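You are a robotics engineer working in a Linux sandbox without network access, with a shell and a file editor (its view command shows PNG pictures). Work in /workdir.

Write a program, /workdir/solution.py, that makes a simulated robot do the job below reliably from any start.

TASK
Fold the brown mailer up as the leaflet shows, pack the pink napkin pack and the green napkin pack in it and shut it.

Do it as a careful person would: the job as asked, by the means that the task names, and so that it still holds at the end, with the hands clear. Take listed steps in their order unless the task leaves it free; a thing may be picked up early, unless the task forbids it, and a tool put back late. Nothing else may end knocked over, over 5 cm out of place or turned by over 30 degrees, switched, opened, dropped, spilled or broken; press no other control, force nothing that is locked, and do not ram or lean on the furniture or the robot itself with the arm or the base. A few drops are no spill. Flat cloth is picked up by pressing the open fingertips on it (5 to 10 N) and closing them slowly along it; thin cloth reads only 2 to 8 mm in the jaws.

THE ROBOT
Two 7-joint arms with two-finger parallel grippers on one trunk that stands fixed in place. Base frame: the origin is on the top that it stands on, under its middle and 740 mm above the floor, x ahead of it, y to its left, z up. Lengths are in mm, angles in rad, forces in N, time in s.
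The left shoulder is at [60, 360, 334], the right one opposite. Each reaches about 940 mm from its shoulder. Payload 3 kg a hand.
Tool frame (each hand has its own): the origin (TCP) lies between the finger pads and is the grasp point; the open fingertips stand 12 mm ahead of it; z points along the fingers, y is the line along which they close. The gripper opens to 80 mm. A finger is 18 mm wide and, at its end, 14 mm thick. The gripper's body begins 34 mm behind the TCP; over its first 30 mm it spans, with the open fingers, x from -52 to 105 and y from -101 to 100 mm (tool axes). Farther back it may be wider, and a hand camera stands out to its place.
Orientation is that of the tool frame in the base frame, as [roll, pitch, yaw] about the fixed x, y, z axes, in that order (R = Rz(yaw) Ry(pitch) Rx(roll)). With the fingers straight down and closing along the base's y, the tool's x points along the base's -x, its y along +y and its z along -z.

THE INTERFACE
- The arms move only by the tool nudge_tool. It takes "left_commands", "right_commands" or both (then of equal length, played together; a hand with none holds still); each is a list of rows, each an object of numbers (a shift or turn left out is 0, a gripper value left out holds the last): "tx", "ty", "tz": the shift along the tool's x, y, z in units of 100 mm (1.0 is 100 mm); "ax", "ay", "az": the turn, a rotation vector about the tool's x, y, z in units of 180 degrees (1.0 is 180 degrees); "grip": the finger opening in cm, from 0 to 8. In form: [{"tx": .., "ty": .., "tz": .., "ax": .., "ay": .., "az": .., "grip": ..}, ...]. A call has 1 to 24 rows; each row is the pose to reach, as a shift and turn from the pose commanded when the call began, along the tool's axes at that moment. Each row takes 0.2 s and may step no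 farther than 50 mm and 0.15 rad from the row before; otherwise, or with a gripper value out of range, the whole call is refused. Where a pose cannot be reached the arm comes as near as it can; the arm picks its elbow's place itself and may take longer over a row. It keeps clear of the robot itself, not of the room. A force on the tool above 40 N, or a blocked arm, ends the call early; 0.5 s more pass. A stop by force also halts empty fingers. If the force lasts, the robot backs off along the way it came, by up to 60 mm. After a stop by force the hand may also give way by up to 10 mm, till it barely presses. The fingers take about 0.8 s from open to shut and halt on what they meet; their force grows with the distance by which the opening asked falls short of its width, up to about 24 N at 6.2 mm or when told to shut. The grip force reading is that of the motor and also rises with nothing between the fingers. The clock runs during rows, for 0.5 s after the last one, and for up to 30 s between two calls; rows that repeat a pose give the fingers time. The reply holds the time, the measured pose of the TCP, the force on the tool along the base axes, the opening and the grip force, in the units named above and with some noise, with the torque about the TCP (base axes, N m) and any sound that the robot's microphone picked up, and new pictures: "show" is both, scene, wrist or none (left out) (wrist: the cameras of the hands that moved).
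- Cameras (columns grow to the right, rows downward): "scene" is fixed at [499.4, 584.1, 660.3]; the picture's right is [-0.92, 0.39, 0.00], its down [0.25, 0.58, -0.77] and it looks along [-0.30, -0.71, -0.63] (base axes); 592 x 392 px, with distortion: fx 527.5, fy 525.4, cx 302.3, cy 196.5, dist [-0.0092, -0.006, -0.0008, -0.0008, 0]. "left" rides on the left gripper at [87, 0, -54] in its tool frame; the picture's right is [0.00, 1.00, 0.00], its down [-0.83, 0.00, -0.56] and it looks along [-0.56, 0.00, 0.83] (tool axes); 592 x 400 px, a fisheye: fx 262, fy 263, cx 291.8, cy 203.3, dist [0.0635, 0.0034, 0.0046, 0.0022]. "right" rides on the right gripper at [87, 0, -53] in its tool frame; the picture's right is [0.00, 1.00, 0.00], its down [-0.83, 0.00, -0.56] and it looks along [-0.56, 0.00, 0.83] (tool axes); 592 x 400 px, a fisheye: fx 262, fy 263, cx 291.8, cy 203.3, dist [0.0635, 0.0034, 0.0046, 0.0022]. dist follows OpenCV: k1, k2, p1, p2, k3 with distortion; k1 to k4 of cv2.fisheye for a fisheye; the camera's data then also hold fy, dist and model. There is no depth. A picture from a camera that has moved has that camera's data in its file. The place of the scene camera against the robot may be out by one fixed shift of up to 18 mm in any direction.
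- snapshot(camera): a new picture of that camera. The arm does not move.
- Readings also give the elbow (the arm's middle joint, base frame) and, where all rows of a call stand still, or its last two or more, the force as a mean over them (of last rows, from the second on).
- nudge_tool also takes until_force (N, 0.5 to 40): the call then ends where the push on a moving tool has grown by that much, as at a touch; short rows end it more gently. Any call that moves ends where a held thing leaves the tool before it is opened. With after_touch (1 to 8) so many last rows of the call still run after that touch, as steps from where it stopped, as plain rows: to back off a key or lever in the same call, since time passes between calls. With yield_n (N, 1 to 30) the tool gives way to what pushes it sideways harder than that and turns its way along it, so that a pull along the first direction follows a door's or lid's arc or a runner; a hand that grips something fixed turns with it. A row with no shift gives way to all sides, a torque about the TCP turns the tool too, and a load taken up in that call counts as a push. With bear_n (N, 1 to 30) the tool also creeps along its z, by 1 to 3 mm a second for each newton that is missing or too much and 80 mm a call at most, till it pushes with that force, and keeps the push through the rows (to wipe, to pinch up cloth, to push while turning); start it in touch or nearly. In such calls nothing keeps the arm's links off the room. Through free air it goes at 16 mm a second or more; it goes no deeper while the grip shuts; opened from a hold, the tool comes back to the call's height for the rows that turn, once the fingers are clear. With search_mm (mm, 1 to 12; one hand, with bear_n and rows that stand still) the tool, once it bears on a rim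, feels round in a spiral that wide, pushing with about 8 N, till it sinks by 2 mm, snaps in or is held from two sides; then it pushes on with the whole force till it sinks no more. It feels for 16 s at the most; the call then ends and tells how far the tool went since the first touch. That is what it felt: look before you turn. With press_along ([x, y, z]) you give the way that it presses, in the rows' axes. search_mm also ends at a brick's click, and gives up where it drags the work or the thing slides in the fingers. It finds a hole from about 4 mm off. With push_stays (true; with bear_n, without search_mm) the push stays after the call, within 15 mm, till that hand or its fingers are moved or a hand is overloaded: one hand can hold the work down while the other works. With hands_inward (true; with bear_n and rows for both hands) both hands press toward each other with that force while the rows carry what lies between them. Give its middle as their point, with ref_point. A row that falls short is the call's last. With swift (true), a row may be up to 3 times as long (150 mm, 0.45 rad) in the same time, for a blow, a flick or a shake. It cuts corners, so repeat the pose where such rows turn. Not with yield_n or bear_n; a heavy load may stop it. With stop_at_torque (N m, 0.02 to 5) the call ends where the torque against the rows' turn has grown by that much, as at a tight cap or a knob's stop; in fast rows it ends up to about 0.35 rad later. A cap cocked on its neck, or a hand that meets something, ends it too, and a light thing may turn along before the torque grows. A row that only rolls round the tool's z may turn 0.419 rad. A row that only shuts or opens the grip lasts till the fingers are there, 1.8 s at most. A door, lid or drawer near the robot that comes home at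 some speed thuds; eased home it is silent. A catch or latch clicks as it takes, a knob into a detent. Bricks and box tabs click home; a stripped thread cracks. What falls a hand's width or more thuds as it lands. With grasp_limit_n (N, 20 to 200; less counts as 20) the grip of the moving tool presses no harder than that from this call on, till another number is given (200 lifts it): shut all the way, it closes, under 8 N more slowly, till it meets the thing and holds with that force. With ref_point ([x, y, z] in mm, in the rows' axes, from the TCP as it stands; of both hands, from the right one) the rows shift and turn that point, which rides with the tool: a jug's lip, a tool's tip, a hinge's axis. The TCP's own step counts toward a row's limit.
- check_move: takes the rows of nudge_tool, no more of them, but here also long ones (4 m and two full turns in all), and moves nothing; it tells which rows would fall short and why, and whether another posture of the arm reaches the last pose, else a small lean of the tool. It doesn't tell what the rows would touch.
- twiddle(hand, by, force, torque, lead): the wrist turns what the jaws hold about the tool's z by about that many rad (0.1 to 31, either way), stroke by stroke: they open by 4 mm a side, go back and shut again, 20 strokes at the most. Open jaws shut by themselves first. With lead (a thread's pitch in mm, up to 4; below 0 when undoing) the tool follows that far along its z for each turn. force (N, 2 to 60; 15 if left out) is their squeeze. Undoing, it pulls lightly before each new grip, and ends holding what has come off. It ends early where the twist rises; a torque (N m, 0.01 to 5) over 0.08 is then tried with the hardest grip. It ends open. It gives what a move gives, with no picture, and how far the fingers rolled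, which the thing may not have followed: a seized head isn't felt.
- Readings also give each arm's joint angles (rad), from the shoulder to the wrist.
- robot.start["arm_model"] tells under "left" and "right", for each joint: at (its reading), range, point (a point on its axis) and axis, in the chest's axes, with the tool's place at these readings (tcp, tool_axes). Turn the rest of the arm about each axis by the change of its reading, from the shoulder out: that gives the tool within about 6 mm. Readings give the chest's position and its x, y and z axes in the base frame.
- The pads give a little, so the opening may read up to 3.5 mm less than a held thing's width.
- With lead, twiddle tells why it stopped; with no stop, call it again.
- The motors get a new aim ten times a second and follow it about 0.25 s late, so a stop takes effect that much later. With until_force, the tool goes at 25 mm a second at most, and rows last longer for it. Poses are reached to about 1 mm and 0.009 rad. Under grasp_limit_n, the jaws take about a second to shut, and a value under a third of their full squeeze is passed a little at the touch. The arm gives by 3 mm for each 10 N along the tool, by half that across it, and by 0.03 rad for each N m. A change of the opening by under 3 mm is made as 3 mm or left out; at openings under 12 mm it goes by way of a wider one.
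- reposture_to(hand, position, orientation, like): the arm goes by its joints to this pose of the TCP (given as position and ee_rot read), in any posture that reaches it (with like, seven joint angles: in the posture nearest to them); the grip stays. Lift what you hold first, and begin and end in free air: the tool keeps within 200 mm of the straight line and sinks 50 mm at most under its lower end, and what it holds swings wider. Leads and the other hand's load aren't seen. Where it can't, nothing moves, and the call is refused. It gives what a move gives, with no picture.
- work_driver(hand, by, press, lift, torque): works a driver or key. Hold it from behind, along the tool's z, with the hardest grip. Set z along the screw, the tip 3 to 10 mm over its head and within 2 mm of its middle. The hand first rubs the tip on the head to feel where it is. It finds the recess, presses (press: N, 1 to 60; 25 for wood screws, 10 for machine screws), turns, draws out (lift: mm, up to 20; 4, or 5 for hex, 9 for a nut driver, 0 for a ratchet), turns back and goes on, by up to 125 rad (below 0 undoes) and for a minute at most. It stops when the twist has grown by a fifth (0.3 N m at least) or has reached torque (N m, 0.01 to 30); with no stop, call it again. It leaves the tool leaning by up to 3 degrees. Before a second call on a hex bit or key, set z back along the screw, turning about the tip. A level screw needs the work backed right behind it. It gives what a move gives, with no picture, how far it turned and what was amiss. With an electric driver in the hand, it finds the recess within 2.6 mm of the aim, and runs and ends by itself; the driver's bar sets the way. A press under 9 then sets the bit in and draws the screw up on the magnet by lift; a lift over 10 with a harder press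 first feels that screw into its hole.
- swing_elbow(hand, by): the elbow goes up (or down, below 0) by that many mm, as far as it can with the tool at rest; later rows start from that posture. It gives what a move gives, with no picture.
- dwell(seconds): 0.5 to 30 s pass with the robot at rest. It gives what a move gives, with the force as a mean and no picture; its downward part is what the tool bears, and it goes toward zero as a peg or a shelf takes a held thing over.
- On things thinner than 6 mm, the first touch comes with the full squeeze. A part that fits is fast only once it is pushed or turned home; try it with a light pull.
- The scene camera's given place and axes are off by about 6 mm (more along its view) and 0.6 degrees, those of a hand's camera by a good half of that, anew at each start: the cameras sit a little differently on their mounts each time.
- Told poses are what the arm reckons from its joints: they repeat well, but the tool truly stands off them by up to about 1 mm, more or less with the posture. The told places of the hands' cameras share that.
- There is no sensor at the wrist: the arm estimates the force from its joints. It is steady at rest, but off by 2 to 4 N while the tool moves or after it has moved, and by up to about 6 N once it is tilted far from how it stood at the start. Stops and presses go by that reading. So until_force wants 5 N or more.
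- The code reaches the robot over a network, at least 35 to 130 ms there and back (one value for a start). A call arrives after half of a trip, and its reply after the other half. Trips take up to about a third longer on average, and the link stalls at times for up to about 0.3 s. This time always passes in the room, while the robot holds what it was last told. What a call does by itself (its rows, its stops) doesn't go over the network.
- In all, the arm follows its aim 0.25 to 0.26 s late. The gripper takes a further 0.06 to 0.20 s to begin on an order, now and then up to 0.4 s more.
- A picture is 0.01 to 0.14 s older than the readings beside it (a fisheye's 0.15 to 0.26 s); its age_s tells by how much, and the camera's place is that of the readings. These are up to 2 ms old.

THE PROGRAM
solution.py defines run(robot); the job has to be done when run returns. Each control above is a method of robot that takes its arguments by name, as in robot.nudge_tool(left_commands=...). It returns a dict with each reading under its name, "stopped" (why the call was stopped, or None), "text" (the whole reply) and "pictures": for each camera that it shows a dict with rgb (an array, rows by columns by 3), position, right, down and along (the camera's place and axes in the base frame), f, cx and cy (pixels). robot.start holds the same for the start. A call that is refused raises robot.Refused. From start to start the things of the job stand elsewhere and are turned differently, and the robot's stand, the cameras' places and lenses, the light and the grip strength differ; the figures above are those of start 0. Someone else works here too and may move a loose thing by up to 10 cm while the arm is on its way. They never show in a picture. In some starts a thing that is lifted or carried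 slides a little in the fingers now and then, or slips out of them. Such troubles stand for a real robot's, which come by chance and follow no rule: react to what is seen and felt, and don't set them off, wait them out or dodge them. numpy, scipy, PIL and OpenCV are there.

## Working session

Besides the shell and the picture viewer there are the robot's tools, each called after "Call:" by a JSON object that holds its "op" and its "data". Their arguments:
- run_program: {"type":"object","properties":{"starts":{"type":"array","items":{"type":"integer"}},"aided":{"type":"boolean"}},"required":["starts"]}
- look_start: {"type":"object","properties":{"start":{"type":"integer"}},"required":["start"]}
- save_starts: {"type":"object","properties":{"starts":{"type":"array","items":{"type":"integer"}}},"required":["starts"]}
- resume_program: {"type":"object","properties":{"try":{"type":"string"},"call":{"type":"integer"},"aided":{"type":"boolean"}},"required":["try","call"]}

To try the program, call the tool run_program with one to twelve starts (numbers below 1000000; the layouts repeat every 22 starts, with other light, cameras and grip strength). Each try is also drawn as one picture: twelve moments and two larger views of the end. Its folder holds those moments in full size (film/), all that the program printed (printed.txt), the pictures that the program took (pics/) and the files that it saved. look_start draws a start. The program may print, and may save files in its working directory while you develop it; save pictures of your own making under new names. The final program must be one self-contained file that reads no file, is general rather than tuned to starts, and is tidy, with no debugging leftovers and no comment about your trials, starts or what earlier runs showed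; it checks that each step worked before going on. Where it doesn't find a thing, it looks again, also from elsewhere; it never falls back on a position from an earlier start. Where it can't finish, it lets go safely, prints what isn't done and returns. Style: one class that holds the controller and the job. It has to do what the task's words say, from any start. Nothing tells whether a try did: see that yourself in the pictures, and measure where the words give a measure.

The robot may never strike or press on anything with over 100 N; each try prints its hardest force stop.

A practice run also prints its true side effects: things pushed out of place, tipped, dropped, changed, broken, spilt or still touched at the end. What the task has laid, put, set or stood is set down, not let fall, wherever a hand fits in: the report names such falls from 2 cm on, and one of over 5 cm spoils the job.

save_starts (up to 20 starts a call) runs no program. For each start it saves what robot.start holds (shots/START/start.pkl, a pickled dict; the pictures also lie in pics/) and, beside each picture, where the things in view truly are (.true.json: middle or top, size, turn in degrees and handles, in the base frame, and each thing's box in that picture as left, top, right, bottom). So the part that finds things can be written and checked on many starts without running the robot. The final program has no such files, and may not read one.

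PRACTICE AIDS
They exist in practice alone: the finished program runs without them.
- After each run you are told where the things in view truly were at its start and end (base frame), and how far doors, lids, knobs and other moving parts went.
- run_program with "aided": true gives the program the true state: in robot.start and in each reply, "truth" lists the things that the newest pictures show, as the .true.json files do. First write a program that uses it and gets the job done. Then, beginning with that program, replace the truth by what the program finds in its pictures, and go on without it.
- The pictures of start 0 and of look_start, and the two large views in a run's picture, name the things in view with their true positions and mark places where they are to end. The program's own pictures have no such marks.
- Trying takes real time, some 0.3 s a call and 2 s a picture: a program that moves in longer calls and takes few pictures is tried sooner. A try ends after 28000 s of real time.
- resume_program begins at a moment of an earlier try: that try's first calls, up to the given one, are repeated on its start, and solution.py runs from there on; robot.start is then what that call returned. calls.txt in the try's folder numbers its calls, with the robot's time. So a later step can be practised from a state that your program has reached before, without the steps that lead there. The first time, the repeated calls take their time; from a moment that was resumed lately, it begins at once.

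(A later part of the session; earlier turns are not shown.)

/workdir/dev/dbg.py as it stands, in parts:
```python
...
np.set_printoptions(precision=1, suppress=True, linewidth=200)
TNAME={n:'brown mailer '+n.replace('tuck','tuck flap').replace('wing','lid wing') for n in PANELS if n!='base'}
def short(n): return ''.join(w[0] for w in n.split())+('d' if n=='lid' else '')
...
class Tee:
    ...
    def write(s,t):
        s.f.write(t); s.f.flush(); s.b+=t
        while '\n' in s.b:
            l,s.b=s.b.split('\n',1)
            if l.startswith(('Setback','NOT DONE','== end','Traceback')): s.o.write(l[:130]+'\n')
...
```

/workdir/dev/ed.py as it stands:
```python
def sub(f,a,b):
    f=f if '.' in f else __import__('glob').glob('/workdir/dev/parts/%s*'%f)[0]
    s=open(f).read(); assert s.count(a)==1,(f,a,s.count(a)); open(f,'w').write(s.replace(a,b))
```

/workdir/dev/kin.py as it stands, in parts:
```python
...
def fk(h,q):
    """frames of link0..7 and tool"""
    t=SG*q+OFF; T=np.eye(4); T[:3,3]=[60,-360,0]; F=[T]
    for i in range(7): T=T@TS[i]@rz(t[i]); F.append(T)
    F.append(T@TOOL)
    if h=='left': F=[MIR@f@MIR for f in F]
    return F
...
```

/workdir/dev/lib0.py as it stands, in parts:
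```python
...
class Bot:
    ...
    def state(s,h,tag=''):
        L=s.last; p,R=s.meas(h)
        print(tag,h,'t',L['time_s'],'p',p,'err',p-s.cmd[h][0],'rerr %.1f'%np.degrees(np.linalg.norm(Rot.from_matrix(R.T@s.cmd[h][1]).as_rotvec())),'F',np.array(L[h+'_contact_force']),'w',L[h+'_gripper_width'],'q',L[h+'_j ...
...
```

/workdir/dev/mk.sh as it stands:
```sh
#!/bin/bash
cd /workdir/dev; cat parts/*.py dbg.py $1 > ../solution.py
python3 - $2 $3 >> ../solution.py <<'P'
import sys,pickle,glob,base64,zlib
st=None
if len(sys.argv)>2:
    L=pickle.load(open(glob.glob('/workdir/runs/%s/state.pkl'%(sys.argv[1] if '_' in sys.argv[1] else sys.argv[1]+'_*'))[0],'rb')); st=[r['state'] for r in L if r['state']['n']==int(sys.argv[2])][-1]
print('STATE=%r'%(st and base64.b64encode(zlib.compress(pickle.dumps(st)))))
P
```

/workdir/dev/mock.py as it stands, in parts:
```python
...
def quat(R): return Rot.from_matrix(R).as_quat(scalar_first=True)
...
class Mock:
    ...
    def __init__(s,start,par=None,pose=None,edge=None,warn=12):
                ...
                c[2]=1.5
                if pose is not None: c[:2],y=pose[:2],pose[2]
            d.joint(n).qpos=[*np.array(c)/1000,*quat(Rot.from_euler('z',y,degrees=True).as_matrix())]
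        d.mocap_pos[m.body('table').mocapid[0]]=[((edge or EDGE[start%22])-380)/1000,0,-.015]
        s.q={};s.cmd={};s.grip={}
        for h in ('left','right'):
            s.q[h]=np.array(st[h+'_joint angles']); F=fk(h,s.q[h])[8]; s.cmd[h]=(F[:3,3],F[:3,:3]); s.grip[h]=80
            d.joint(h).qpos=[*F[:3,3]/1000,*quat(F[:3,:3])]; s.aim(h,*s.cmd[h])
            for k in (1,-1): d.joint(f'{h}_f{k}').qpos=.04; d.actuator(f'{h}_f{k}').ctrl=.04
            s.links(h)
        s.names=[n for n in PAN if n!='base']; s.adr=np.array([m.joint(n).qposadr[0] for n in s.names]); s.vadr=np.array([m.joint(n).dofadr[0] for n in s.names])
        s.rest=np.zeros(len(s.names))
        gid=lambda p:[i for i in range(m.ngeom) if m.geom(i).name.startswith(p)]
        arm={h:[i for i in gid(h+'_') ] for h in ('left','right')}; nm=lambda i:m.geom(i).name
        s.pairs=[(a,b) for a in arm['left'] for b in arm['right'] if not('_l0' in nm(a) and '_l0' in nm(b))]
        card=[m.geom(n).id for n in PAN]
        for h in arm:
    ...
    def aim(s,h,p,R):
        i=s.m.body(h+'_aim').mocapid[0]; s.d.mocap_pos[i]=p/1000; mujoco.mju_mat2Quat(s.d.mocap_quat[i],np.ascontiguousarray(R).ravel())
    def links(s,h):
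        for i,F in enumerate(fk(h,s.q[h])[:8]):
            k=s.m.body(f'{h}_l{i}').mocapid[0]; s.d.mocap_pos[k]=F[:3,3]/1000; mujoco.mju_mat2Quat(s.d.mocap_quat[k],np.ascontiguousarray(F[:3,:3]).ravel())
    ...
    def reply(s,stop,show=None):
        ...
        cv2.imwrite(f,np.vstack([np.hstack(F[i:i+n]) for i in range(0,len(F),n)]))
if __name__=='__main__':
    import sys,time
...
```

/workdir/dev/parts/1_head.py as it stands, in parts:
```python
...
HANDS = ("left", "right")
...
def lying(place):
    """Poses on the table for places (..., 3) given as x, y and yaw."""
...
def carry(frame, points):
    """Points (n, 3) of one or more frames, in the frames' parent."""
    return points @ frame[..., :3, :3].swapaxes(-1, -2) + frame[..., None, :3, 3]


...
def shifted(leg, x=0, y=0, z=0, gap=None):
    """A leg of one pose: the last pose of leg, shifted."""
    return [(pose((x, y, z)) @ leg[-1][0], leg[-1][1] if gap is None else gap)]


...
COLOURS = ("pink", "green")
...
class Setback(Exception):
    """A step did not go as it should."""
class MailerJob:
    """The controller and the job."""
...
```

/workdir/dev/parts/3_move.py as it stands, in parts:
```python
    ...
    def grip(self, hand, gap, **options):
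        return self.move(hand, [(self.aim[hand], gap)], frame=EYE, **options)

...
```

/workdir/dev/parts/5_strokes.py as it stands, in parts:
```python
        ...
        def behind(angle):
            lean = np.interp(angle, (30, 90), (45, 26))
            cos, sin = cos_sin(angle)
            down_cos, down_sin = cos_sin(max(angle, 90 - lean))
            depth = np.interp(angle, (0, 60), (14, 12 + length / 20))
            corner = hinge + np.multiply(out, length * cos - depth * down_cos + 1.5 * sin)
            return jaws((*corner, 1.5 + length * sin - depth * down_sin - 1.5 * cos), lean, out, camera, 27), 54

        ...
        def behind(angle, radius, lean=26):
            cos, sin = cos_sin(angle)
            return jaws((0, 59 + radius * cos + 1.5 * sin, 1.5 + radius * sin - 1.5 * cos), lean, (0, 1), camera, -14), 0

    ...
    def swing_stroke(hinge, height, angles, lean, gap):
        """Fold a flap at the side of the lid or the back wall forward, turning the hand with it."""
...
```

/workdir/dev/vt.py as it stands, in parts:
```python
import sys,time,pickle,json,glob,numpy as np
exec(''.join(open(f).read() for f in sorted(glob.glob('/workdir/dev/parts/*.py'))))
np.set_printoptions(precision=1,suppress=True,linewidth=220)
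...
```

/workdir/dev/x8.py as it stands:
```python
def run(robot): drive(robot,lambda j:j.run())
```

```bash
cd /workdir/dev; python3 - <<'P'
from ed import sub
sub('5','''        start, back = [behind(angles[0])], [behind(angle) for angle in (125, 105, 85, 62)]
        return [shifted(start, x=25, z=45), start, [behind(angle) for angle in np.linspace(*angles, 13)],''','''        start, back = shifted([behind(-25)], y=13), [behind(angle) for angle in (125, 105, 85, 62)]
        return [shifted(start, x=25, z=45), start, [behind(angle) for angle in np.linspace(-25, widest, 13)],''')
sub('5','def swing_stroke(hinge, height, angles, lean, gap)','def swing_stroke(hinge, height, widest, lean, gap)')
sub('6','self.swing_stroke(94.8, 28, (-42, 150), 27, gap)','self.swing_stroke(94.8, 28, 150, 27, gap)')
sub('6','self.swing_stroke(86, 112, (-25, 156), 10, gap)','self.swing_stroke(86, 112, 156, 10, gap)')
P
./mk.sh x8.py 041_start0 110; cat > dry.py <<'P'
"""kinematics-only run: python3 dry.py START [verb]"""
import sys,time,numpy as np,mujoco,pickle
from mock import *
from mock import Mock as M0
class Mock(M0):
    def advance(s,A,B,T=.2,until=None,f0=None):
        for h in B:
            F=fk(h,s.q[h])[8]; s.d.joint(h).qpos=[*F[:3,3]/1000,*quat(F[:3,:3])]; s.aim(h,F[:3,3],F[:3,:3])
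            for k in (1,-1): s.d.joint(f'{h}_f{k}').qpos=s.grip[h]/2000
        s.d.time+=T; mujoco.mj_kinematics(s.m,s.d)
    def idle(s,T): s.d.time+=T
    def clear(s):
        s.d.ncon=0; super().clear()
    def force(s,h): return np.zeros(3)
    def put(s,place,angles):
        d=s.d; d.joint('base').qpos=[place[0]/1000,place[1]/1000,.0015,*quat(Rot.from_euler('z',place[2],degrees=True).as_matrix())]
        for n,a in angles.items():
            if n!='base': d.qpos[s.adr[s.names.index(n.replace('tuck','tuck flap').replace('wing','lid wing'))]]=np.radians(a)
    def dump(s,*a): pass
if __name__=='__main__':
    t=time.time(); st=int(sys.argv[1]); r=Mock(st,warn=6); ns={}
    import glob
    src=''.join(open(f).read() for f in sorted(glob.glob('/workdir/dev/parts/*.py')))+open('/workdir/dev/dbg.py').read()+open('/workdir/dev/dryjob.py').read()
    open('/tmp/dry_src%d.py'%st,'w').write(src)
    exec(compile(src,'/tmp/dry_src%d.py'%st,'exec'),ns); ns['dry'](r,sys.argv[2:]); print('real %.0f'%(time.time()-t))
P
cat > dryjob.py <<'P'

class Dry(Blind):
    def rep(s,*a): pass
    def opening(s,h):
        g=s.robot.grip[h]; return (52 if s.carried and s.loaded==h else 3) if g==0 else g
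    def pick(s,hand,*a): s.loaded=hand; return super().pick(hand,*a)
    def call(s,control,**a):
        if s.place is not None and sys._getframe(3).f_code.co_name!='haul': s.robot.put(s.place,s.angles)
        r=super().call(control,**a); r['heard']='click click'; return r
    def match_mailer(s,shots): return 0,s.place+np.random.randn(3)*(1,1,.4),dict(s.angles)
    def match_pack(s,shots,colour):
        if colour in s.packed: return np.array([*carry(lying(s.place),np.array([[*s.packed[colour],0]]))[0,:2],0])
        p=s.packs[colour].copy()
        if np.array_equal(p,s.place): p[:2]=carry(lying(s.place),np.array([[-30 if s.packed else 30,5,0.]]))[0,:2]
        return p
    def survey(s):
        super().survey(); 
        for c in COLOURS:
            s.packs[c][2]+=s.yaw
    def mark(s,tag=None):
        if tag: print('== %s: call %d t%.0f cpu%.0f'%(tag,s.n,s.reading['time_s'],time.process_time()))
        if tag and tag!='end': pickle.dump((dict(s.robot.q),dict(s.robot.cmd),dict(s.robot.grip),{k:v for k,v in s.__dict__.items() if k not in('robot','reading','log')}),open('/tmp/dry%d_%s.pkl'%(s.robot.lay,''.join(w[0] for w in tag.split())),'wb'))
    def move(s,hand,leg,*a,**k): return MailerJob.move(s,hand,leg,*a,**k)
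def load(robot,tag):
    j=Dry(robot); robot.q,robot.cmd,robot.grip,d=pickle.load(open('/tmp/dry%d_%s.pkl'%(robot.lay,tag),'rb')); j.__dict__.update(d)
    robot.advance(None,robot.cmd); [robot.links(h) for h in HANDS]; j.reading.update(robot.reply(None)); return j
def dry(robot,args):
    np.random.seed(0); opt=dict(a.split('=') for a in args)
    j=load(robot,opt['from']) if 'from' in opt else Dry(robot); j.yaw=float(opt.get('yaw',0))
    if 'to' in opt:
        u=j.until
        def until(done,what,*a,**k):
            if opt['to'] in what: j.mark(what); raise Setback('(stop)')
            u(done,what,*a,**k)
        j.until=until
    try: j.run()
    except Setback as e: print('NOT DONE',e)
    j.mark('end')
P
(timeout 500 python3 dry.py 13 > /tmp/d13.txt 2>&1 &) ; timeout 500 python3 dry.py 0 2>&1 | cut -c1-160 | tail -70
```

```text
== laying the pink pack aside: call 18 t38 cpu1
== laying the green pack aside: call 18 t38 cpu1
pick right green [152. 217. -92.] [ 0.7  0.5  0.6  2.2 -0.5  0.6  0.2]
set down [ 320. -600.  180.]
== raising the front wall: call 33 t63 cpu2
drag [35.3  0. ]
== raising the back wall: call 62 t131 cpu3
haul right [ 303.8 -120.7  129. ] [296.9 -20.4 199.5] [290.  80. 270.]
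prepared left [291.   79.8 270. ] gap 33
      !! {'left_l7_0|tuck flap': -51.0, 'left_l7_0|lid': -27.0, 'left_l6_0|tuck flap': -21.0}
      !! {'left_l6_0|tuck flap': -44.0, 'left_l7_0|lid': -46.0, 'left_l7_0|tuck flap': -24.0, 'left_l6_0|lid': 6.0}
      !! {'left_l6_0|lid': 6.0, 'left_l6_0|tuck flap': -44.0, 'left_l7_0|lid': -46.0, 'left_l7_0|tuck flap': -51.0}
== rolling the side walls: call 105 t247 cpu10
haul right [291.4  80.  270.5] [303.2  80.  247.8] [315.  80. 225.]
      !! {'right_l7_0|lid': -24.0, 'right_l7_0|tuck flap': -12.0}
prepared left [315.8  80.1 225.2] gap 12
haul right [316.1  81.6 225.1] [315.5  20.8 270. ] [315. -40. 315.]
      !! {'right_l6_0|tuck flap': 2.0, 'right_l7_0|lid': -3.0, 'right_l7_0|tuck flap': 0.0}
      !! {'right_l7_0|lid': -20.0, 'right_l7_0|tuck flap': -14.0, 'right_l7_0|right lid wing': -26.0}
prepared right [315.3 -40.9 314. ] gap 13
== packing the pink pack: call 230 t570 cpu34
pick right pink [ 261. -488. -128.] [ 0.4 -0.4 -0.8  3.  -1.   0.8 -3.5]
      !! {'right q4': 3.03}
      !! {'right q4': 3.02}
      !! {'right q4': 3.03}
set down [ 180. -640.   90.]
prepared right [318.2 -41.4 313.7] gap 23
pick right pink [ 180. -640.   90.] [-1.7 -0.1  0.6  3.   0.2  0.3 -2.9]
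== packing the green pack: call 267 t639 cpu36
prepared right [318.  -39.9 314.3] gap 23
pick right green [ 320. -600.  180.] [-0.8 -0.1 -0.   2.9  0.   0.3 -0.8]
== folding the lid's wings: call 285 t670 cpu37
prepared right [318.2 -39.5 313.9] gap 11
haul right [316.2 -39.9 314. ] [315.6 -39.9 277. ] [315. -40. 240.]
      !! {'right_l7_0|lid': -16.0, 'right_l7_0|tuck flap': -10.0, 'right_l6_0|tuck flap': 6.0}
      !! {'right_l6_0|tuck flap': -20.0, 'right_l7_0|lid': -17.0, 'right_l7_0|tuck flap': -18.0, 'right_l7_0|left lid wing': -11.0}
prepared left [316.2 -38.8 239.8] gap 14
      !! {'right_l7_0|right lid wing': 3.0}
      !! {'right_l7_0|right lid wing': 3.0}
      !! {'right_l7_0|right lid wing': 2.0}
      !! {'right_l7_0|right lid wing': 2.0}
      !! {'right_l7_0|right lid wing': 2.0}
      !! {'right_l7_0|right lid wing': 2.0}
      !! {'right_l7_0|right lid wing': 2.0}
      !! {'right_l7_0|right lid wing': 2.0}
      !! {'right_l7_0|right lid wing': 2.0}
      !! {'right_l7_0|right lid wing': 2.0}
      !! {'right_l7_0|right lid wing': 2.0}
      !! {'right_l7_0|right lid wing': 2.0}
      !! {'right_l7_0|right lid wing': 2.0}
      !! {'right_l7_0|right lid wing': 3.0}
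== creasing the tuck: call 350 t813 cpu58
prepared left [315.9 -39.8 239.3] gap 25
== folding the tuck: call 375 t878 cpu59
== shutting the lid: call 384 t915 cpu59
== end: call 402 t968 cpu60
real 58
```

Call:
{"op": "resume_program", "data": {"try": "041_start0", "call": 110, "aided": true}}

```text
start 0: the program ran to its end; ended at 1326 s after 495 calls; force stops 0; side effects: none; picture: runs/046_start0/film.png
truly, at the start (base frame, mm): brown mailer middle [261.0, -123.0, 2.0], turned 129.0 degrees; pink napkin pack middle [261.0, -488.0, 8.0], turned -128.0 degrees; brown mailer inside top [258.0, -126.0, 3.0], turned 129.0 degrees; green napkin pack middle [152.0, 217.0, 8.0], turned -92.0 degrees; brown mailer left front ear middle [405.0, -163.0, 2.0], turned to -0.0 degrees (shut 90.0, open 0.0); brown mailer front wall middle [330.0, -68.0, 2.0], turned to 0.0 degrees (shut 90.0, open 0.0); brown mailer left wall top middle [362.0, -249.0, 2.0], turned to 0.0 degrees (shut 90.0, open 0.0); brown mailer left outer wall middle [342.0, -223.0, 2.0], turned to -0.0 degrees (shut 90.0, open 0.0); brown mailer left inner wall middle [382.0, -274.0, 2.0], turned to 0.0 degrees (shut 90.0, open 0.0); brown mailer right front ear middle [253.0, 26.0, 2.0], turned to -0.0 degrees (shut 90.0, open 0.0)
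truly, at the end (base frame, mm): green napkin pack middle [325.0, -64.0, 11.0], turned 153.0 degrees
truly, parts that move: brown mailer left front ear turns from 90 (shut) to 0 (open) degrees: -0 at the start, -1.8 to 150.6 on the way, 89.5 at the end; brown mailer front wall turns from 90 (shut) to 0 (open) degrees: 0 at the start, 0 to 135.2 on the way, 89.7 at the end; brown mailer left wall top turns from 90 (shut) to 0 (open) degrees: 0 at the start, -0.5 to 97.8 on the way, 92.3 at the end; brown mailer left outer wall turns from 90 (shut) to 0 (open) degrees: -0 at the start, -1.8 to 90.4 on the way, 89.5 at the end; brown mailer left inner wall turns from 90 (shut) to 0 (open) degrees: 0 at the start, 0 to 102 on the way, 87 at the end; brown mailer right front ear turns from 90 (shut) to 0 (open) degrees: -0 at the start, -1.8 to 148.8 on the way, 89.5 at the end; brown mailer right outer wall turns from 90 (shut) to 0 (open) degrees: -0 at the start, -0 to 90.4 on the way, 89.5 at the end; brown mailer right wall top turns from 90 (shut) to 0 (open) degrees: 0.3 at the start, 0.3 to 89.5 on the way, 88.3 at the end
Setback (packing the pink pack): the right arm was stopped: stopped (right hand): the held thing left the tool; the commanded pose
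== end: call 605 t1326 cpu82
```

```bash
cd /workdir/runs; cut -c1-170 046_start0/log.txt | grep -v "raise_wall\|take_wall\|leave_wall" 
```

```text
state at 110 [0, 1]
== laying the green pack aside: call 110 t227 cpu1
== laying the pink pack aside: call 110 t227 cpu1
== raising the front wall: call 110 t227 cpu1
== raising the back wall: call 110 t227 cpu1
prepared right [ 289.7 -117.   -89.7] gap 33
   posture left off 0.19 False
   posture left off 0.21 True
  115 glance [ 0.8  1.1 -0.2] 0.012 0.010 true [ 0.3 -1.  -0.3]
117 down M+1+0-0  |l F-4,-4,23 w79.6 e7
121 push_wall M+1+0-0 bw=-2 ld=-4 low=-2 |r F-2,0,3 w54.1
125 push M+1-1-0 bw=130 ld=13 t=3 low=-0 |r F-0,2,3 w54.0
127 away M+1-1-0 bw=72 ld=6 |r F-1,-0,0 w54.0
129 push_wall M+1-1-0  |r F-1,2,2 w0.0
132 push M+1-1-0 bw=142 lbe=-10 rbe=-10 |r F3,3,25 w0.0 e9
135 away M+2-2-0 bw=87 t=1 lbe=-12 rbe=-12 |r F-1,1,2 w0.0
136 above M+1-2-0  |l F-2,2,2 w79.7
   posture right off 0.26 False
143 find[0.0] [ 287.7 -117.1  -90.1] err [0.9 0.3 0.1]  
== rolling the side walls: call 143 t314 cpu2
haul left [ 287.7 -117.1  -90.1] [301.4 -98.6 -67.6] [315. -80. -45.]
  147 glance [-1.8 -1.7 -0.4] 0.006 0.002 true [ 0.3 -0.9  0.1]
149 hold M+2-1+0 fw=90 bw=83 |l F-1,-1,1 w2.8
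150 grip M+2-1+0  |l F-1,-1,1 w2.8
151 haul M-37+28+45 bw=80 |l F0,-2,-0 w2.8
157 find[0.0] [315.5 -79.5 -45. ] err [ 1.4 -0.7 -0. ]  
prepared right [315.5 -79.5 -45. ] gap 14
  161 glance [ 1.1 -0.3  0.2] 0.014 0.014 true [ 0.5 -1.5 -0. ]
163 hold M-1-0-0 fw=90 |l F2,-0,1 w2.8
164 grip M-1-0-0  |l F2,0,1 w2.8
165 fold_side M-1-0-0  |l F1,2,12 w2.8 e4
169 fold_flap M-1-0-0  |r F-0,-1,1 w0.0
170 fold M-1-0-0 rfe=149 |r F0,1,1 w0.0
172 away M+0-1-0 rfe=86 |r F-1,1,-0 w0.0
177 fold_flap M-1-0-0  |r F-2,2,0 w79.7
179 fold M-1-0-0 bw=86 rbe=150 |r F2,-1,2 w79.6
181 away M-1-0-0 bw=84 rbe=86 |r F-0,-0,0 w79.7
184 push_wall M-1-0-0 bw=82 |r F-1,1,3 w53.8
186 push M-1-0-0 rfe=88 row=64 rwt=7 riw=6 |r F-1,0,1 w53.9
188 away M-1-0-0 row=33 rwt=1 riw=1 |r F-1,0,2 w53.8
190 fold_side M-1-0-0 rfe=86 |r F-1,1,2 w0.0
191 lift M-1-0-0 rfe=89 rbe=89 row=86 rwt=5 riw=4 |r F0,1,1 w0.0
192 fold M-1-0-0 row=81 rwt=85 riw=10 |r F-2,1,2 w70.3
193 down M+0-1-0 bw=84 row=88 rwt=88 riw=62 |r F-1,-1,2 w50.6
196 squeeze M+0-1-0 rwt=72 riw=102 |r F-6,-1,-1 w13.3 e2
198 lock M+0-1-0 bw=88 row=90 rwt=90 riw=90 |r F1,-1,17 w16.2 e7
   heard click, click
199 loose M-1-1-0  |r F0,-1,2 w44.2
200 away M-1-1-0  |r F-0,1,-0 w44.2
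210 find[0.0] [312.5 -78.2 -45.3] err [ 2.4 -0.2  0.3] ld=5+3 
haul left [312.5 -78.2 -45.3] [313.7 -19.1 -90.2] [ 315.   40. -135.]
  213 glance [ 0.1  1.5 -0.4] 0.001 0.001 true [ 1.5 -1.8  0.3]
215 hold M+2-0+0  |l F1,1,-1 w2.8
216 grip M+2-0+0  |l F1,1,-0 w2.8
218 haul M-83+83-90  |l F3,-0,-0 w2.8
223 find[0.0] [ 312.9   38.7 -134.5] err [ 0.4 -0.8 -0.5]  
prepared left [ 312.9   38.7 -134.5] gap 8
  232 glance [-0.7  1.8  0.1] 0.014 0.015 true [-0.9  0.3 -0.5]
234 hold M+1-0-1  |r F0,-0,1 w2.8
235 grip M+1-0-1  |r F0,-1,1 w2.8
236 fold_side M+1-0-1  |r F2,1,14 w2.9 e4
241 fold_flap M+1-0-1  |l F-0,-1,-3 w0.0
242 fold M+1-0-1 lfe=151 |l F-2,-1,-1 w0.0
244 away M+0-1-1 lfe=86 |l F-3,-1,0 w0.0
249 fold_flap M+1-0-1  |l F-0,-0,-2 w79.7
251 fold M+1-0-1 bw=90 lbe=150 |l F-2,-3,0 w79.6
253 away M+1-0-1 lbe=86 |l F0,-0,-1 w79.7
256 push_wall M+1-0-1  |l F0,-1,-2 w53.8
258 push M+1-0-1 lbe=88 low=64 lwt=7 liw=6 |l F-2,0,-2 w54.1
260 away M+1-0-1 low=33 lwt=1 liw=1 |l F1,-1,-2 w53.8
262 fold_side M+1-0-1 lbe=86 |l F1,0,-1 w0.0
263 lift M+2+1-1 ld=2 lfe=89 lbe=89 low=85 lwt=6 liw=5 lw=4 |l F-2,-1,-0 w0.0
264 fold M+2+1-1 low=81 lwt=85 liw=10 |l F-2,-1,0 w70.0
265 down M+1+1+0 bw=88 low=89 lwt=98 liw=52 |l F3,-2,1 w50.3
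267 squeeze M+0+1+0 lwt=72 liw=102 |l F1,-1,3 w13.4
269 lock M+1+1+0 low=90 lwt=93 liw=86 |l F-4,-2,15 w16.3 e7
   heard click, click
270 loose M+2+1-1  |l F-1,-0,0 w44.3
271 away M+2+1-1  |l F0,-1,1 w44.3
281 find[0.0] [ 312.3   38.9 -134.5] err [ 1.5  1.1 -0.5] low=90+3 liw=87+3 lw=4-4 
== packing the pink pack: call 281 t674 cpu27
pick right pink [ 260.  -485.3   51.9] [ 0.5 -0.4 -1.   3.  -1.1  0.9 -3.5]
284 above M+2+1-0  |r F0,-0,1 w79.8
  286 pack pink [ 260.7 -488.5   52.1] err [-0.3 -0.5  0.1] z 8.0 tilt 0
287 pick M+2+1-0  |r F-0,0,1 w79.8
288 down M+2+1-0  |r F-3,-0,-0 w79.8
289 grip M+2+1-0  |r F-3,-0,-0 w50.4
290 pick M+2+1-0  |r F1,0,-0 w50.4
set down [ 180. -640.  270.]
293 set_down M+2+1-0  |r F0,-0,2 w50.4
294 set_down M+2+1-0  |r F-1,-1,1 w50.4
295 set_down M+2+1-0  |r F-1,-1,1 w80.0
296 above M+2+1-0  |r F-1,1,-0 w80.0
  298 pack pink [ 180.5 -638.3   90. ] err [ 1.5  3.7 -0. ] z 8.0 tilt 0
303 find[0.0] [ 312.3   39.2 -134.5] err [ 1.7  1.3 -0.5] low=90+4 liw=87+3 lw=4-4 
prepared right [ 312.3   39.2 -134.5] gap 31
pick right pink [ 180.5 -638.3   90. ] [-1.7 -0.1  0.6  3.   0.2  0.3 -2.9]
   posture right off 0.18 True
308 above M+2+1-1  |r F0,-0,1 w80.0
  310 pack pink [ 178.5 -639.3   90.2] err [-0.5  2.7  0.2] z 8.0 tilt 0
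311 pick M+2+1-1  |r F1,1,1 w80.0
312 down M+2+1-1  |r F-1,1,1 w80.0
313 grip M+2+1-1  |r F-2,-1,-0 w50.3
314 pick M+2+1-1  |r F-0,0,1 w50.3
   TEXT 315 stopped (right hand): the held thing left the tool; the commanded pose is now the measured one
Setback (packing the pink pack): the right arm was stopped: stopped (right hand): the held thing left the tool; the commanded pose is now the measured one.
316 rise M+2+1-1  |l F-2,-1,0 w44.3
set down [ 280. -340.   45.]
323 set_down M+2+1-1  |l F0,-1,-0 w0.0
324 set_down M+2+1-1  |l F-1,1,0 w0.0
325 set_down M+2+1-1  |l F-1,0,-0 w80.0
326 above M+2+1-1  |l F1,-0,-2 w80.0
327 let_go M+2+1-1  |r F-1,-0,1 w24.0
328 rise M+2+1-1  |r F-1,0,2 w24.0
  335 pack pink [ 231.9 -630.4   85.2] err [-1.1  1.6  0.2] z 8.0 tilt 0
340 find[0.0] [ 312.1   39.1 -134.5] err [ 1.6  1.4 -0.5] low=90+4 liw=87+3 lw=4-4 
prepared right [ 312.1   39.1 -134.5] gap 31
pick right pink [ 231.9 -630.4   85.2] [-1.  -0.1  0.   2.9  0.   0.3 -2.5]
344 above M+2+1-0  |r F1,-0,2 w80.0
  346 pack pink [ 233.4 -629.6   85.4] err [0.4 2.4 0.4] z 8.0 tilt 0
347 pick M+2+1-0  |r F0,-1,0 w80.0
348 down M+2+1-0  |r F0,1,2 w80.0
349 grip M+2+1-0  |r F0,1,2 w50.3
350 pick M+2+1-0  |r F-1,-0,1 w50.4
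  358 load [-23.2   0.   19.8] taken [-22.   0.   8.] turn 11 true (array([-20.2,   0.8,  14.4]), 11)
  360 glance [-0.7 -0.1  0.5] 0.000 0.000 true [-0.1 -2.1 -0.5]
361 stow M+2+1-0  |r F-0,0,0 w50.3
362 down M+2+1-0  |r F0,0,4 w50.3
363 stow M+2+1-0  |r F-1,-0,1 w60.2
364 away M+2+1-0  |r F0,-0,-1 w60.2
  367 pack pink [293.1  19.4 135.7] err [2.1 0.4 0.7] z 11.0 tilt 0
370 find[0.0] [ 312.3   39.3 -134.5] err [ 1.8  1.4 -0.5] low=90+3 liw=87+3 lw=4-4 
== packing the green pack: call 370 t824 cpu32
prepared right [ 312.3   39.3 -134.5] gap 25
pick right green [ 318.6 -600.3  180.3] [-0.8 -0.1  0.   2.9  0.   0.3 -0.8]
374 above M+2+1-1  |r F-1,-0,-0 w80.0
  376 pack green [ 318.7 -600.3  180.1] err [0.7 0.7 0.1] z 8.0 tilt 0
377 pick M+2+1-1  |r F1,0,1 w80.0
378 down M+2+1-1  |r F2,-0,1 w80.0
379 grip M+2+1-1  |r F2,-0,1 w50.5
380 pick M+2+1-1  |r F0,-1,0 w50.5
  387 load [-24.   0.  12.] taken [-22.   0.   8.] turn 0 true (array([-21.9,   0.2,   7.8]), 0)
  389 glance [ 0.7  0.  -0.7] 0.025 0.025 true [-0.3 -2.3 -0.5]
390 stow M+2+1-1  |r F-1,-1,1 w50.5
391 down M+2+1-1  |r F0,-0,-0 w50.5
392 stow M+2+1-1  |r F-1,0,1 w60.5
393 away M+2+1-1  |r F1,-1,1 w60.5
  396 pack green [337.5  62.  134.9] err [ 2.5  3.  -0.1] z 11.0 tilt 0
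399 find[0.0] [ 312.3   39.2 -134.5] err [ 1.7  1.3 -0.5] low=90+3 liw=87+3 lw=4-4 
== folding the lid's wings: call 399 t867 cpu33
prepared left [ 312.3   39.2 -134.5] gap 15
  403 glance [-3.  -3.4  0.4] 0.001 0.002 true [-0.3 -2.2 -0.5]
405 hold M+2+1-1 bw=89 |r F1,-0,0 w2.8
406 grip M+2-0-1  |r F1,-0,2 w2.8
407 fold_wing M+2+1-1  |r F4,2,12 w2.8 e4
412 fold_flap M+2-0-1  |l F1,-1,-3 w80.0
414 fold M+2-0-1 ld=-1 lw=154 |l F-4,-1,1 w79.7
416 away M+2-0-1 lw=88 |l F-1,-0,-1 w80.0
425 find[0.0] [ 311.5   40.1 -134.8] err [ 1.9  1.1 -0.2] low=90+3 liw=87+3 
haul right [ 311.5   40.1 -134.8] [ 313.3    0.1 -104.9] [315. -40. -75.]
  429 glance [-0.9 -1.4  0.8] 0.000 0.000 true [-0.5 -2.1 -0.2]
431 hold M+3+0-0  |r F0,-1,2 w2.8
432 grip M+3+0-0  |r F-1,-2,3 w2.8
433 haul M+55+61+60  |r F-2,-0,4 w2.8
439 find[0.0] [317.3 -40.4 -75.4] err [ 2.2 -1.9  0.4] liw=87+3 
haul left [317.3 -40.4 -75.4] [316.1 -60.2 -67.7] [315. -80. -60.]
  449 glance [-2.8 -2.1  0.2] 0.022 0.015 true [-1.3 -2.6  0.4]
451 hold M+2+0+0  |l F1,0,-0 w2.8
452 grip M+2+0+0  |l F0,1,-0 w2.8
453 haul M+39-11+15  |l F-1,1,1 w2.8
458 find[0.0] [314.9 -79.2 -60. ] err [ 2.1  0.  -0. ] low=90+3 liw=87+3 
prepared right [314.9 -79.2 -60. ] gap 18
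  463 glance [ 0.5  1.1 -0.2] 0.059 0.058 true [ 1.1 -1.8 -0. ]
465 hold M+2+0-0  |l F-2,1,1 w2.9
466 grip M+2+0-0  |l F-2,1,0 w2.9
467 fold_wing M+2+0-0  |l F-4,2,9 w2.9 e3
   posture right off 0.17 False
471 fold_flap M+3-0-0  |r F-1,-0,2 w79.7
473 fold M+2+0-0 ld=-2 rw=157 |r F2,-0,1 w79.4
475 away M+2+0-0 rw=91 |r F-2,2,-0 w79.7
485 find[0.0] [314.3 -79.2 -59.8] err [ 2.4  0.6 -0.2] low=90+3 liw=87+3 
haul left [314.3 -79.2 -59.8] [302.2 -79.6 -89.9] [ 290.  -80. -120.]
  489 glance [ 2.7 -1.5  0.1] 0.034 0.030 true [ 1.7 -1.8 -0.2]
491 hold M+3-1-0  |l F-1,1,2 w2.8
492 grip M+3-1-0  |l F-1,1,1 w2.8
493 haul M-11-23-60  |l F-3,2,9 w2.8
499 find[0.0] [ 290.1  -81.3 -119.5] err [ 0.3 -1.1 -0.5] lbe=90-3 liw=87+3 
prepared left [ 290.1  -81.3 -119.5] gap 17
  509 glance [-0.6  3.5 -0.5] 0.002 0.000 true [-1.1  0.3 -0.5]
511 hold M+1+2-0  |r F-1,1,1 w2.8
512 grip M+1+2-0  |r F2,1,9 w2.8
513 fold_wing M+1+2-0  |r F1,1,22 w2.8 e4
517 fold_flap M+0+1-0  |l F2,2,0 w79.7
519 fold M+0+1-0 ld=-1 lw=156 |l F-0,-0,-2 w79.4
521 away M+1+2-0 ld=1 lw=92 |l F-1,1,0 w79.7
530 find[0.0] [ 292.2  -81.8 -119.7] err [ 0.7 -0.9 -0.3] fw=90-3 lbe=90-3 liw=87+3 
== creasing the tuck: call 530 t1176 cpu78
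prepared right [ 292.2  -81.8 -119.7] gap 24
   posture left off 0.26 False
  541 glance [-2.9 -1.4 -0.1] 0.008 0.000 true [-1.2 -0.2 -0.3]
543 hold M+2+0-0  |l F-0,1,-1 w2.8
544 grip M+2-0-0  |l F1,1,-1 w2.8
545 kink_tuck M+2-0-0  |l F-2,-4,14 w2.8 e4
549 kink_tuck M+2+1-0  |r F-1,-0,0 w59.8
550 hold M+2+1-0 ld=3 t=-3 |r F-1,-0,0 w2.8
551 grip M+2+1-0  |r F-1,-0,0 w2.8
552 kink M+1+2-0 bw=86 ld=-9 t=43 |r F3,-1,4 w2.8 e2
554 away M+2+1-0 bw=90 t=23 |r F2,2,0 w50.2
565 find[0.0] [ 291.4  -84.5 -118.7] err [-1.1 -1.1 -0.3] lfe=90-6 lbe=90-5 liw=87+3 row=90+3 
== folding the tuck: call 565 t1247 cpu80
  569 glance [ 0.4 -1.  -0.8] 0.005 0.000 true [-0.4  1.5 -0.3]
570 fold_tuck M-1-1-0  |l F-0,1,-0 w79.7
571 fold_tuck M-0-1-0 ld=4 t=64 |l F-3,-0,3 w79.7 e2
572 fold_tuck M-0+10+1 ld=6 t=110 |l F-2,-0,4 w79.7
574 away M+0+11+1 ld=2 t=63 |l F-0,2,-0 w79.7
580 find[0.0] [ 301.1  -92.3 -117.4] err [-2.  -1.2 -0.6] ld=2+4 t=63-3 lfe=90-5 lbe=90-5 liw=87+3 row=90+4 
== shutting the lid: call 580 t1278 cpu81
  583 glance [ 0.2  1.4 -0.3] 0.000 0.000 true [-0.1  2.3 -0.6]
584 shut_lid M-2-0-1 t=76 |l F-1,1,0 w69.8
585 mount M-2+5-1 ld=10 t=125 |l F-2,1,5 w27.5 e2
587 part M-1+4-1 ld=27 t=127 |l F-3,1,10 w28.6 e3
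588 part M-2+5-1 ld=43 t=126 |l F-2,-0,5 w31.1
591 part M-1+4+0 ld=57 t=124 |l F-4,-1,3 w31.0
592 part M-2+11+0 ld=74 t=107 |l F-3,-0,5 w35.4
593 loose M-2+9+0 t=102 |l F-2,0,1 w69.5
594 shut M-1+8+0 ld=84 t=95 |l F-6,-1,19 w69.0 e8
596 away M-2+7+0  |l F-0,-0,0 w69.6
602 find[0.0] [ 308.1  -96.2 -117.2] err [-1.9 -1.1  0.2] ld=83+6 t=96-8 lfe=90-5 lbe=90-4 liw=87+3 row=90+4 
== end: call 605 t1326 cpu82
```

View /workdir/runs/046_start0/film.png

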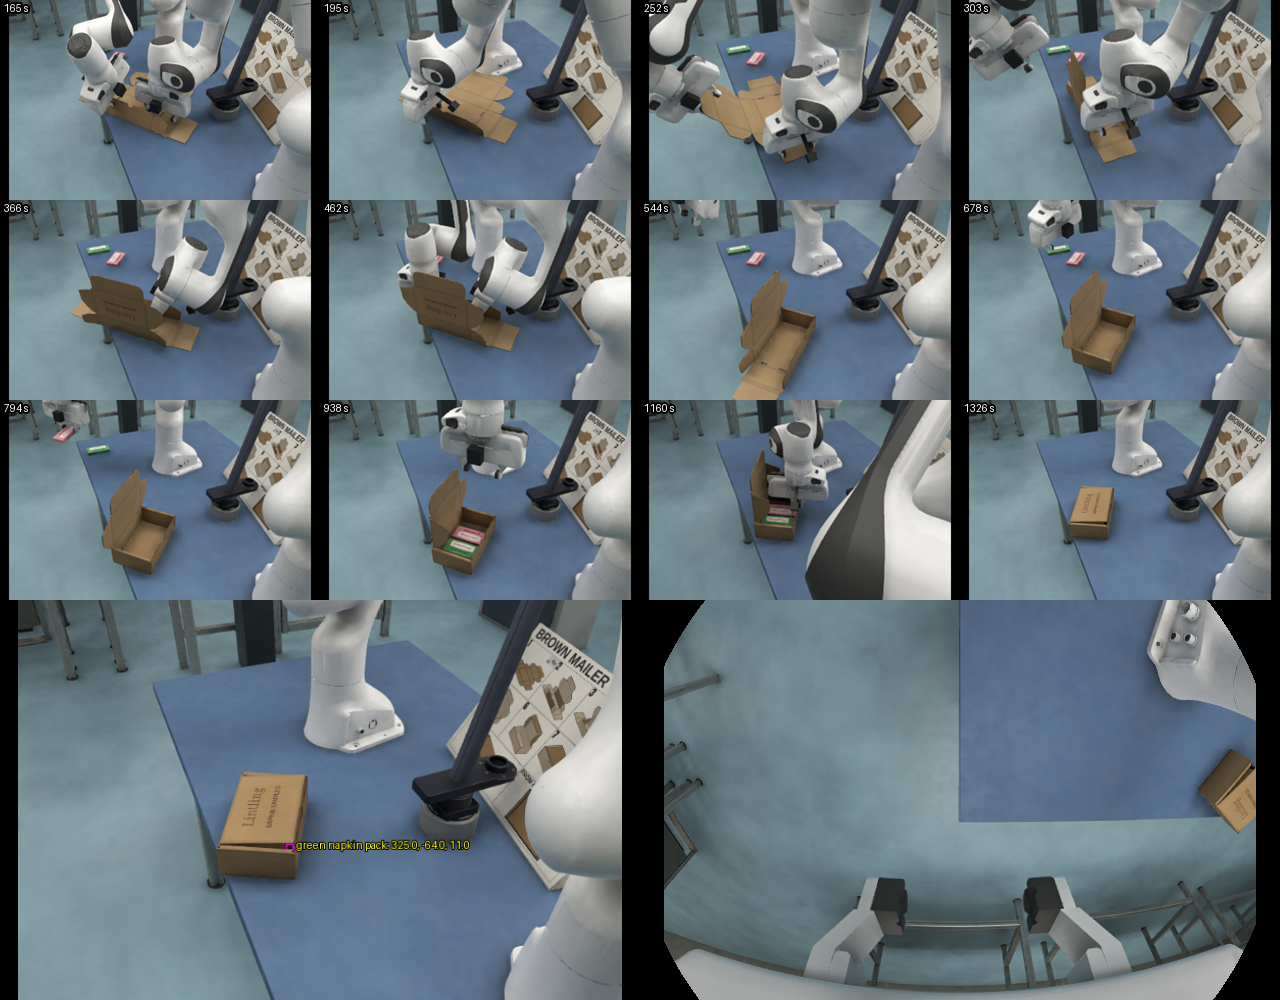

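```bash
cd /workdir/dev; python3 - <<'P'
s=open('dryjob.py').read()
s=s.replace("""        if s.place is not None and sys._getframe(3).f_code.co_name!='haul': s.robot.put(s.place,s.angles)
""","""        if s.place is not None: s.robot.put(s.place,s.angles)
        s.robot.mute=sys._getframe(3).f_code.co_name in('haul','push_wall','shut_lid')
""")
open('dryjob.py','w').write(s)
s=open('dry.py').read()
s=s.replace("s.d.ncon=0; super().clear()","""s.d.ncon=0; super().clear()
        s.log={k:v for k,v in s.log.items() if not(k.split('|')[-1] in PAN and (s.mute or v>0))}
    mute=False""")
open('dry.py','w').write(s)
P
cat > dryall.sh <<'P'
#!/bin/bash
# dryall.sh "layouts" [opts]
L=$1; shift
for l in $L; do echo $l; done | xargs -P 2 -I{} sh -c "OMP_NUM_THREADS=1 OPENBLAS_NUM_THREADS=1 timeout 900 python3 /workdir/dev/dry.py {} $* > /tmp/d{}.txt 2>&1"
P
cat > drysum.sh <<'P'
#!/bin/bash
for l in $1; do echo "#$l hauls $(grep -c ^haul /tmp/d$l.txt) drags $(grep -c ^drag /tmp/d$l.txt) picks $(grep -c ^pick /tmp/d$l.txt) gaps $(grep ^prepared /tmp/d$l.txt | awk '{printf "%s ",$NF}') $(grep '== end' /tmp/d$l.txt | cut -c8-)"; grep -h "Setback\|NOT DONE\|Error\|!!" /tmp/d$l.txt | cut -c1-130 | awk '!s[$0]++' | head -${2:-4}; done
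P
chmod +x dryall.sh drysum.sh; cp -r parts /tmp/parts_snapshot; nohup ./dryall.sh "$(seq 1 21)" > /dev/null 2>&1 &
cat /tmp/d13.txt | head -0; python3 - <<'P'
import pickle
L=pickle.load(open('/workdir/runs/046_start0/state.pkl','rb'))
last=None
for r in L:
    a=r['state']['angles']; v=(round(a['left wing'],1),round(a['right wing'],1),round(a['lid'],1),round(a['tuck'],1))
    if v!=last: print(r['state']['n'],v); last=v
P
grep -n "shut\|away\|loose" ../runs/039_start18/printed.txt | tail -6 | cut -c1-160; grep -n "shut\|away\|loose" ../runs/038_start18/printed.txt | tail -4 | cut -c1-160
```

```text
110 (0.0, 0.0, 0.0, 0.0)
125 (0.0, 0.0, 5, 0.0)
143 (0.0, 0.0, np.float64(7.4), 0.0)
157 (0.0, 0.0, np.float64(6.9), 0.0)
210 (0.0, 0.0, np.float64(8.1), 0.0)
223 (0.0, 0.0, np.float64(4.5), 0.0)
281 (0.0, 0.0, np.float64(2.8), 0.0)
414 (92, 0.0, np.float64(2.8), 0.0)
425 (np.float64(87.9), 0.0, np.float64(2.8), 0.0)
439 (np.float64(88.0), 0.0, np.float64(2.8), 0.0)
458 (np.float64(85.9), 0.0, np.float64(2.8), 0.0)
473 (np.float64(85.9), 92, np.float64(2.8), 0.0)
485 (np.float64(75.7), np.float64(92.0), np.float64(2.8), 0.0)
499 (np.float64(76.9), np.float64(90.5), np.float64(2.8), 0.0)
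519 (92, np.float64(90.5), np.float64(2.8), 0.0)
530 (np.float64(91.7), np.float64(92.6), np.float64(2.8), 0.0)
552 (np.float64(91.7), np.float64(92.6), 1.5, 22)
565 (np.float64(91.7), np.float64(92.6), np.float64(-0.0), np.float64(23.1))
571 (np.float64(91.7), np.float64(92.6), 2, 62)
580 (np.float64(91.7), np.float64(92.5), np.float64(5.1), np.float64(59.5))
585 (np.float64(91.7), np.float64(92.5), 90, 89)
602 (np.float64(91.7), np.float64(92.5), np.float64(89.2), np.float64(87.8))
45:225 away M+1+0+0 bw=90 t=22 |l F-2,1,0 w49.7
55:240 away M-1+13-2 ld=2 t=62 |r F1,0,-0 w79.8
57:244 shut_lid M+0+0+0 tilt1 t=72 |r F1,-1,3 w69.9
63:251 loose M-1+6+0 t=102 |r F-1,2,2 w70.2
64:252 shut M-1+6+0 ld=90 t=89 |r F-0,-1,4 w70.2
65:254 away M-1+6+0  |r F-0,1,-2 w69.9
46:144 away M-2+1+0 lwt=87 rbe=80 rw=-2 |r F-0,-1,-2 w79.6
49:150 away M-4+1+0 row=33 rwt=1 riw=1 |r F-1,-1,0 w53.6
57:161 loose M-2+1+0  |r F-0,0,-1 w44.2
58:162 away M-2+1+0  |r F1,-0,-1 w44.2
```

```bash
cd /workdir/runs; grep -n "lw=" 046_start0/log.txt | cut -c1-120 | tail -12; python3 - <<'P'
import pickle,numpy as np,sys
np.set_printoptions(precision=2,suppress=True,linewidth=160)
ns={}; import glob
exec(''.join(open(f).read() for f in sorted(glob.glob('/workdir/dev/parts/*.py'))),ns)
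L=pickle.load(open('/workdir/runs/046_start0/state.pkl','rb'))
for r in L:
    s=r['state']
    if 456<=s['n']<=484:
        Mi=np.linalg.inv(ns['lying'](s['place']))
        t=s['truth'].get('brown mailer left lid wing')
        print(s['n'],*[(Mi@s['aim'][h])[:3,3].round() for h in('left','right')],(Mi@s['aim']['left'])[:3,2],(Mi@s['aim']['left'])[:3,0],t and t['now'])
P
```

```text
83:263 lift M+2+1-1 ld=2 lfe=89 lbe=89 low=85 lwt=6 liw=5 lw=4 |l F-2,-1,-0 w0.0
93:281 find[0.0] [ 312.3   38.9 -134.5] err [ 1.5  1.1 -0.5] low=90+3 liw=87+3 lw=4-4 
108:303 find[0.0] [ 312.3   39.2 -134.5] err [ 1.7  1.3 -0.5] low=90+4 liw=87+3 lw=4-4 
129:340 find[0.0] [ 312.1   39.1 -134.5] err [ 1.6  1.4 -0.5] low=90+4 liw=87+3 lw=4-4 
145:370 find[0.0] [ 312.3   39.3 -134.5] err [ 1.8  1.4 -0.5] low=90+3 liw=87+3 lw=4-4 
162:399 find[0.0] [ 312.3   39.2 -134.5] err [ 1.7  1.3 -0.5] low=90+3 liw=87+3 lw=4-4 
171:414 fold M+2-0-1 ld=-1 lw=154 |l F-4,-1,1 w79.7
172:416 away M+2-0-1 lw=88 |l F-1,-0,-1 w80.0
205:480 leave_wall M+2+0-0 lw=76 |l F-2,0,-3 w71.9
223:519 fold M+0+1-0 ld=-1 lw=156 |l F-0,-0,-2 w79.4
224:521 away M+1+2-0 ld=1 lw=92 |l F-1,1,0 w79.7
456 [136. -19. 359.] [ 508. -461.  342.] [-0.07  0.02 -1.  ] [ 0.94 -0.34 -0.07] 87.9
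457 [136. -19. 359.] [ 508. -461.  342.] [-0.07  0.02 -1.  ] [ 0.94 -0.34 -0.07] 87.9
458 [136. -19. 359.] [ 508. -461.  342.] [-0.07  0.02 -1.  ] [ 0.94 -0.34 -0.07] 87.9
458 [136. -20. 359.] [ 508. -461.  342.] [-0.07  0.02 -1.  ] [ 0.94 -0.34 -0.07] 87.9
459 [137. -19. 439.] [ 508. -461.  342.] [-0.07  0.02 -1.  ] [ 0.94 -0.34 -0.07] 87.9
460 [131. -44. 250.] [ 508. -461.  342.] [ 0.18  0.17 -0.97] [0.1  0.98 0.19] 87.9
461 [ -9. -99. 120.] [ 508. -461.  342.] [ 0.37 -0.   -0.93] [-0.93  0.   -0.37] 87.9
462 [ -9. -99. 120.] [ 508. -461.  342.] [ 0.37 -0.   -0.93] [-0.93  0.   -0.37] 87.9
463 [ -9. -99. 120.] [ 508. -461.  342.] [ 0.37 -0.   -0.93] [-0.93  0.   -0.37] 87.9
464 [ -9. -80.  45.] [ 508. -461.  342.] [ 0.37  0.   -0.93] [-0.93 -0.   -0.37] 87.9
465 [ -9. -59.  45.] [ 508. -461.  342.] [ 0.37  0.   -0.93] [-0.93 -0.   -0.37] 87.9
466 [ -9. -59.  45.] [ 508. -461.  342.] [ 0.37  0.   -0.93] [-0.93 -0.   -0.37] 87.9
467 [ -9. -59.  41.] [ 508. -461.  342.] [ 0.37  0.   -0.93] [-0.93 -0.   -0.37] 87.9
468 [ -9. -59.  41.] [ 533. -206.  292.] [ 0.37  0.   -0.93] [-0.93 -0.   -0.37] 87.9
469 [ -9. -59.  41.] [400.  26. 235.] [ 0.37  0.   -0.93] [-0.93 -0.   -0.37] 87.9
470 [ -9. -59.  41.] [151. 147. 168.] [ 0.37  0.   -0.93] [-0.93 -0.   -0.37] 87.9
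471 [ -9. -59.  41.] [126. 147. 123.] [ 0.37  0.   -0.93] [-0.93 -0.   -0.37] 87.9
473 [ -9. -59.  41.] [105.  35. 124.] [ 0.37  0.   -0.93] [-0.93 -0.   -0.37] 87.9
474 [ -9. -59.  41.] [105.  35. 124.] [ 0.37  0.   -0.93] [-0.93 -0.   -0.37] 87.9
475 [ -9. -59.  41.] [175.  30. 173.] [ 0.37  0.   -0.93] [-0.93 -0.   -0.37] 87.9
476 [ -9. -59.  41.] [364. -21. 228.] [ 0.37  0.   -0.93] [-0.93 -0.   -0.37] 87.9
477 [ -9. -59.  41.] [ 506. -203.  283.] [ 0.37  0.   -0.93] [-0.93 -0.   -0.37] 87.9
478 [ -9. -59.  41.] [ 508. -461.  342.] [ 0.37  0.   -0.93] [-0.93 -0.   -0.37] 87.9
479 [ -9. -80.  45.] [ 508. -461.  342.] [ 0.37  0.   -0.93] [-0.93 -0.   -0.37] 87.9
480 [ -9. -99. 120.] [ 508. -461.  342.] [ 0.37  0.   -0.93] [-0.93 -0.   -0.37] 76.4
481 [129. -52. 247.] [ 508. -461.  342.] [ 0.17  0.14 -0.97] [0.11 0.98 0.16] 76.4
482 [136. -19. 439.] [ 508. -461.  342.] [-0.07  0.02 -1.  ] [ 0.94 -0.34 -0.07] 76.4
483 [136. -19. 359.] [ 508. -461.  342.] [-0.07  0.02 -1.  ] [ 0.94 -0.34 -0.07] 76.4
484 [136. -19. 359.] [ 508. -461.  342.] [-0.07  0.02 -1.  ] [ 0.94 -0.34 -0.07] 76.4
```

```bash
cd /workdir; ls runs/046_start0/pics | grep png | sed -n '28,50p' | tr '\n' ' '; python3 - <<'P'
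import pickle,cv2,numpy as np
S=pickle.load(open('/workdir/runs/046_start0/shots.pkl','rb'))
I=[]
for s in S:
    if 420<s['n']<490:
        im=cv2.imdecode(s['pic']['png'],1)[...,::-1].copy(); cv2.putText(im,str(s['n']),(250,30),0,1,(0,0,255),2); I.append(im)
print(len(I)); I+=[I[0]*0]*(-len(I)%3)
cv2.imwrite('/workdir/v/a.png',np.vstack([np.hstack(I[i:i+3]) for i in range(0,len(I),3)]))
P
```

```text
457_right.png 480_right.png 485_right.png 495_right.png 506_left.png 515_left.png 520_left.png 543_left.png 547_left.png 558_left.png 568_right.png 590_right.png 601_left.png 623_left.png 626_left.png 630_left.png 638_left.png 641_left.png 644_left.png 661_left.png 664_left.png 8
```

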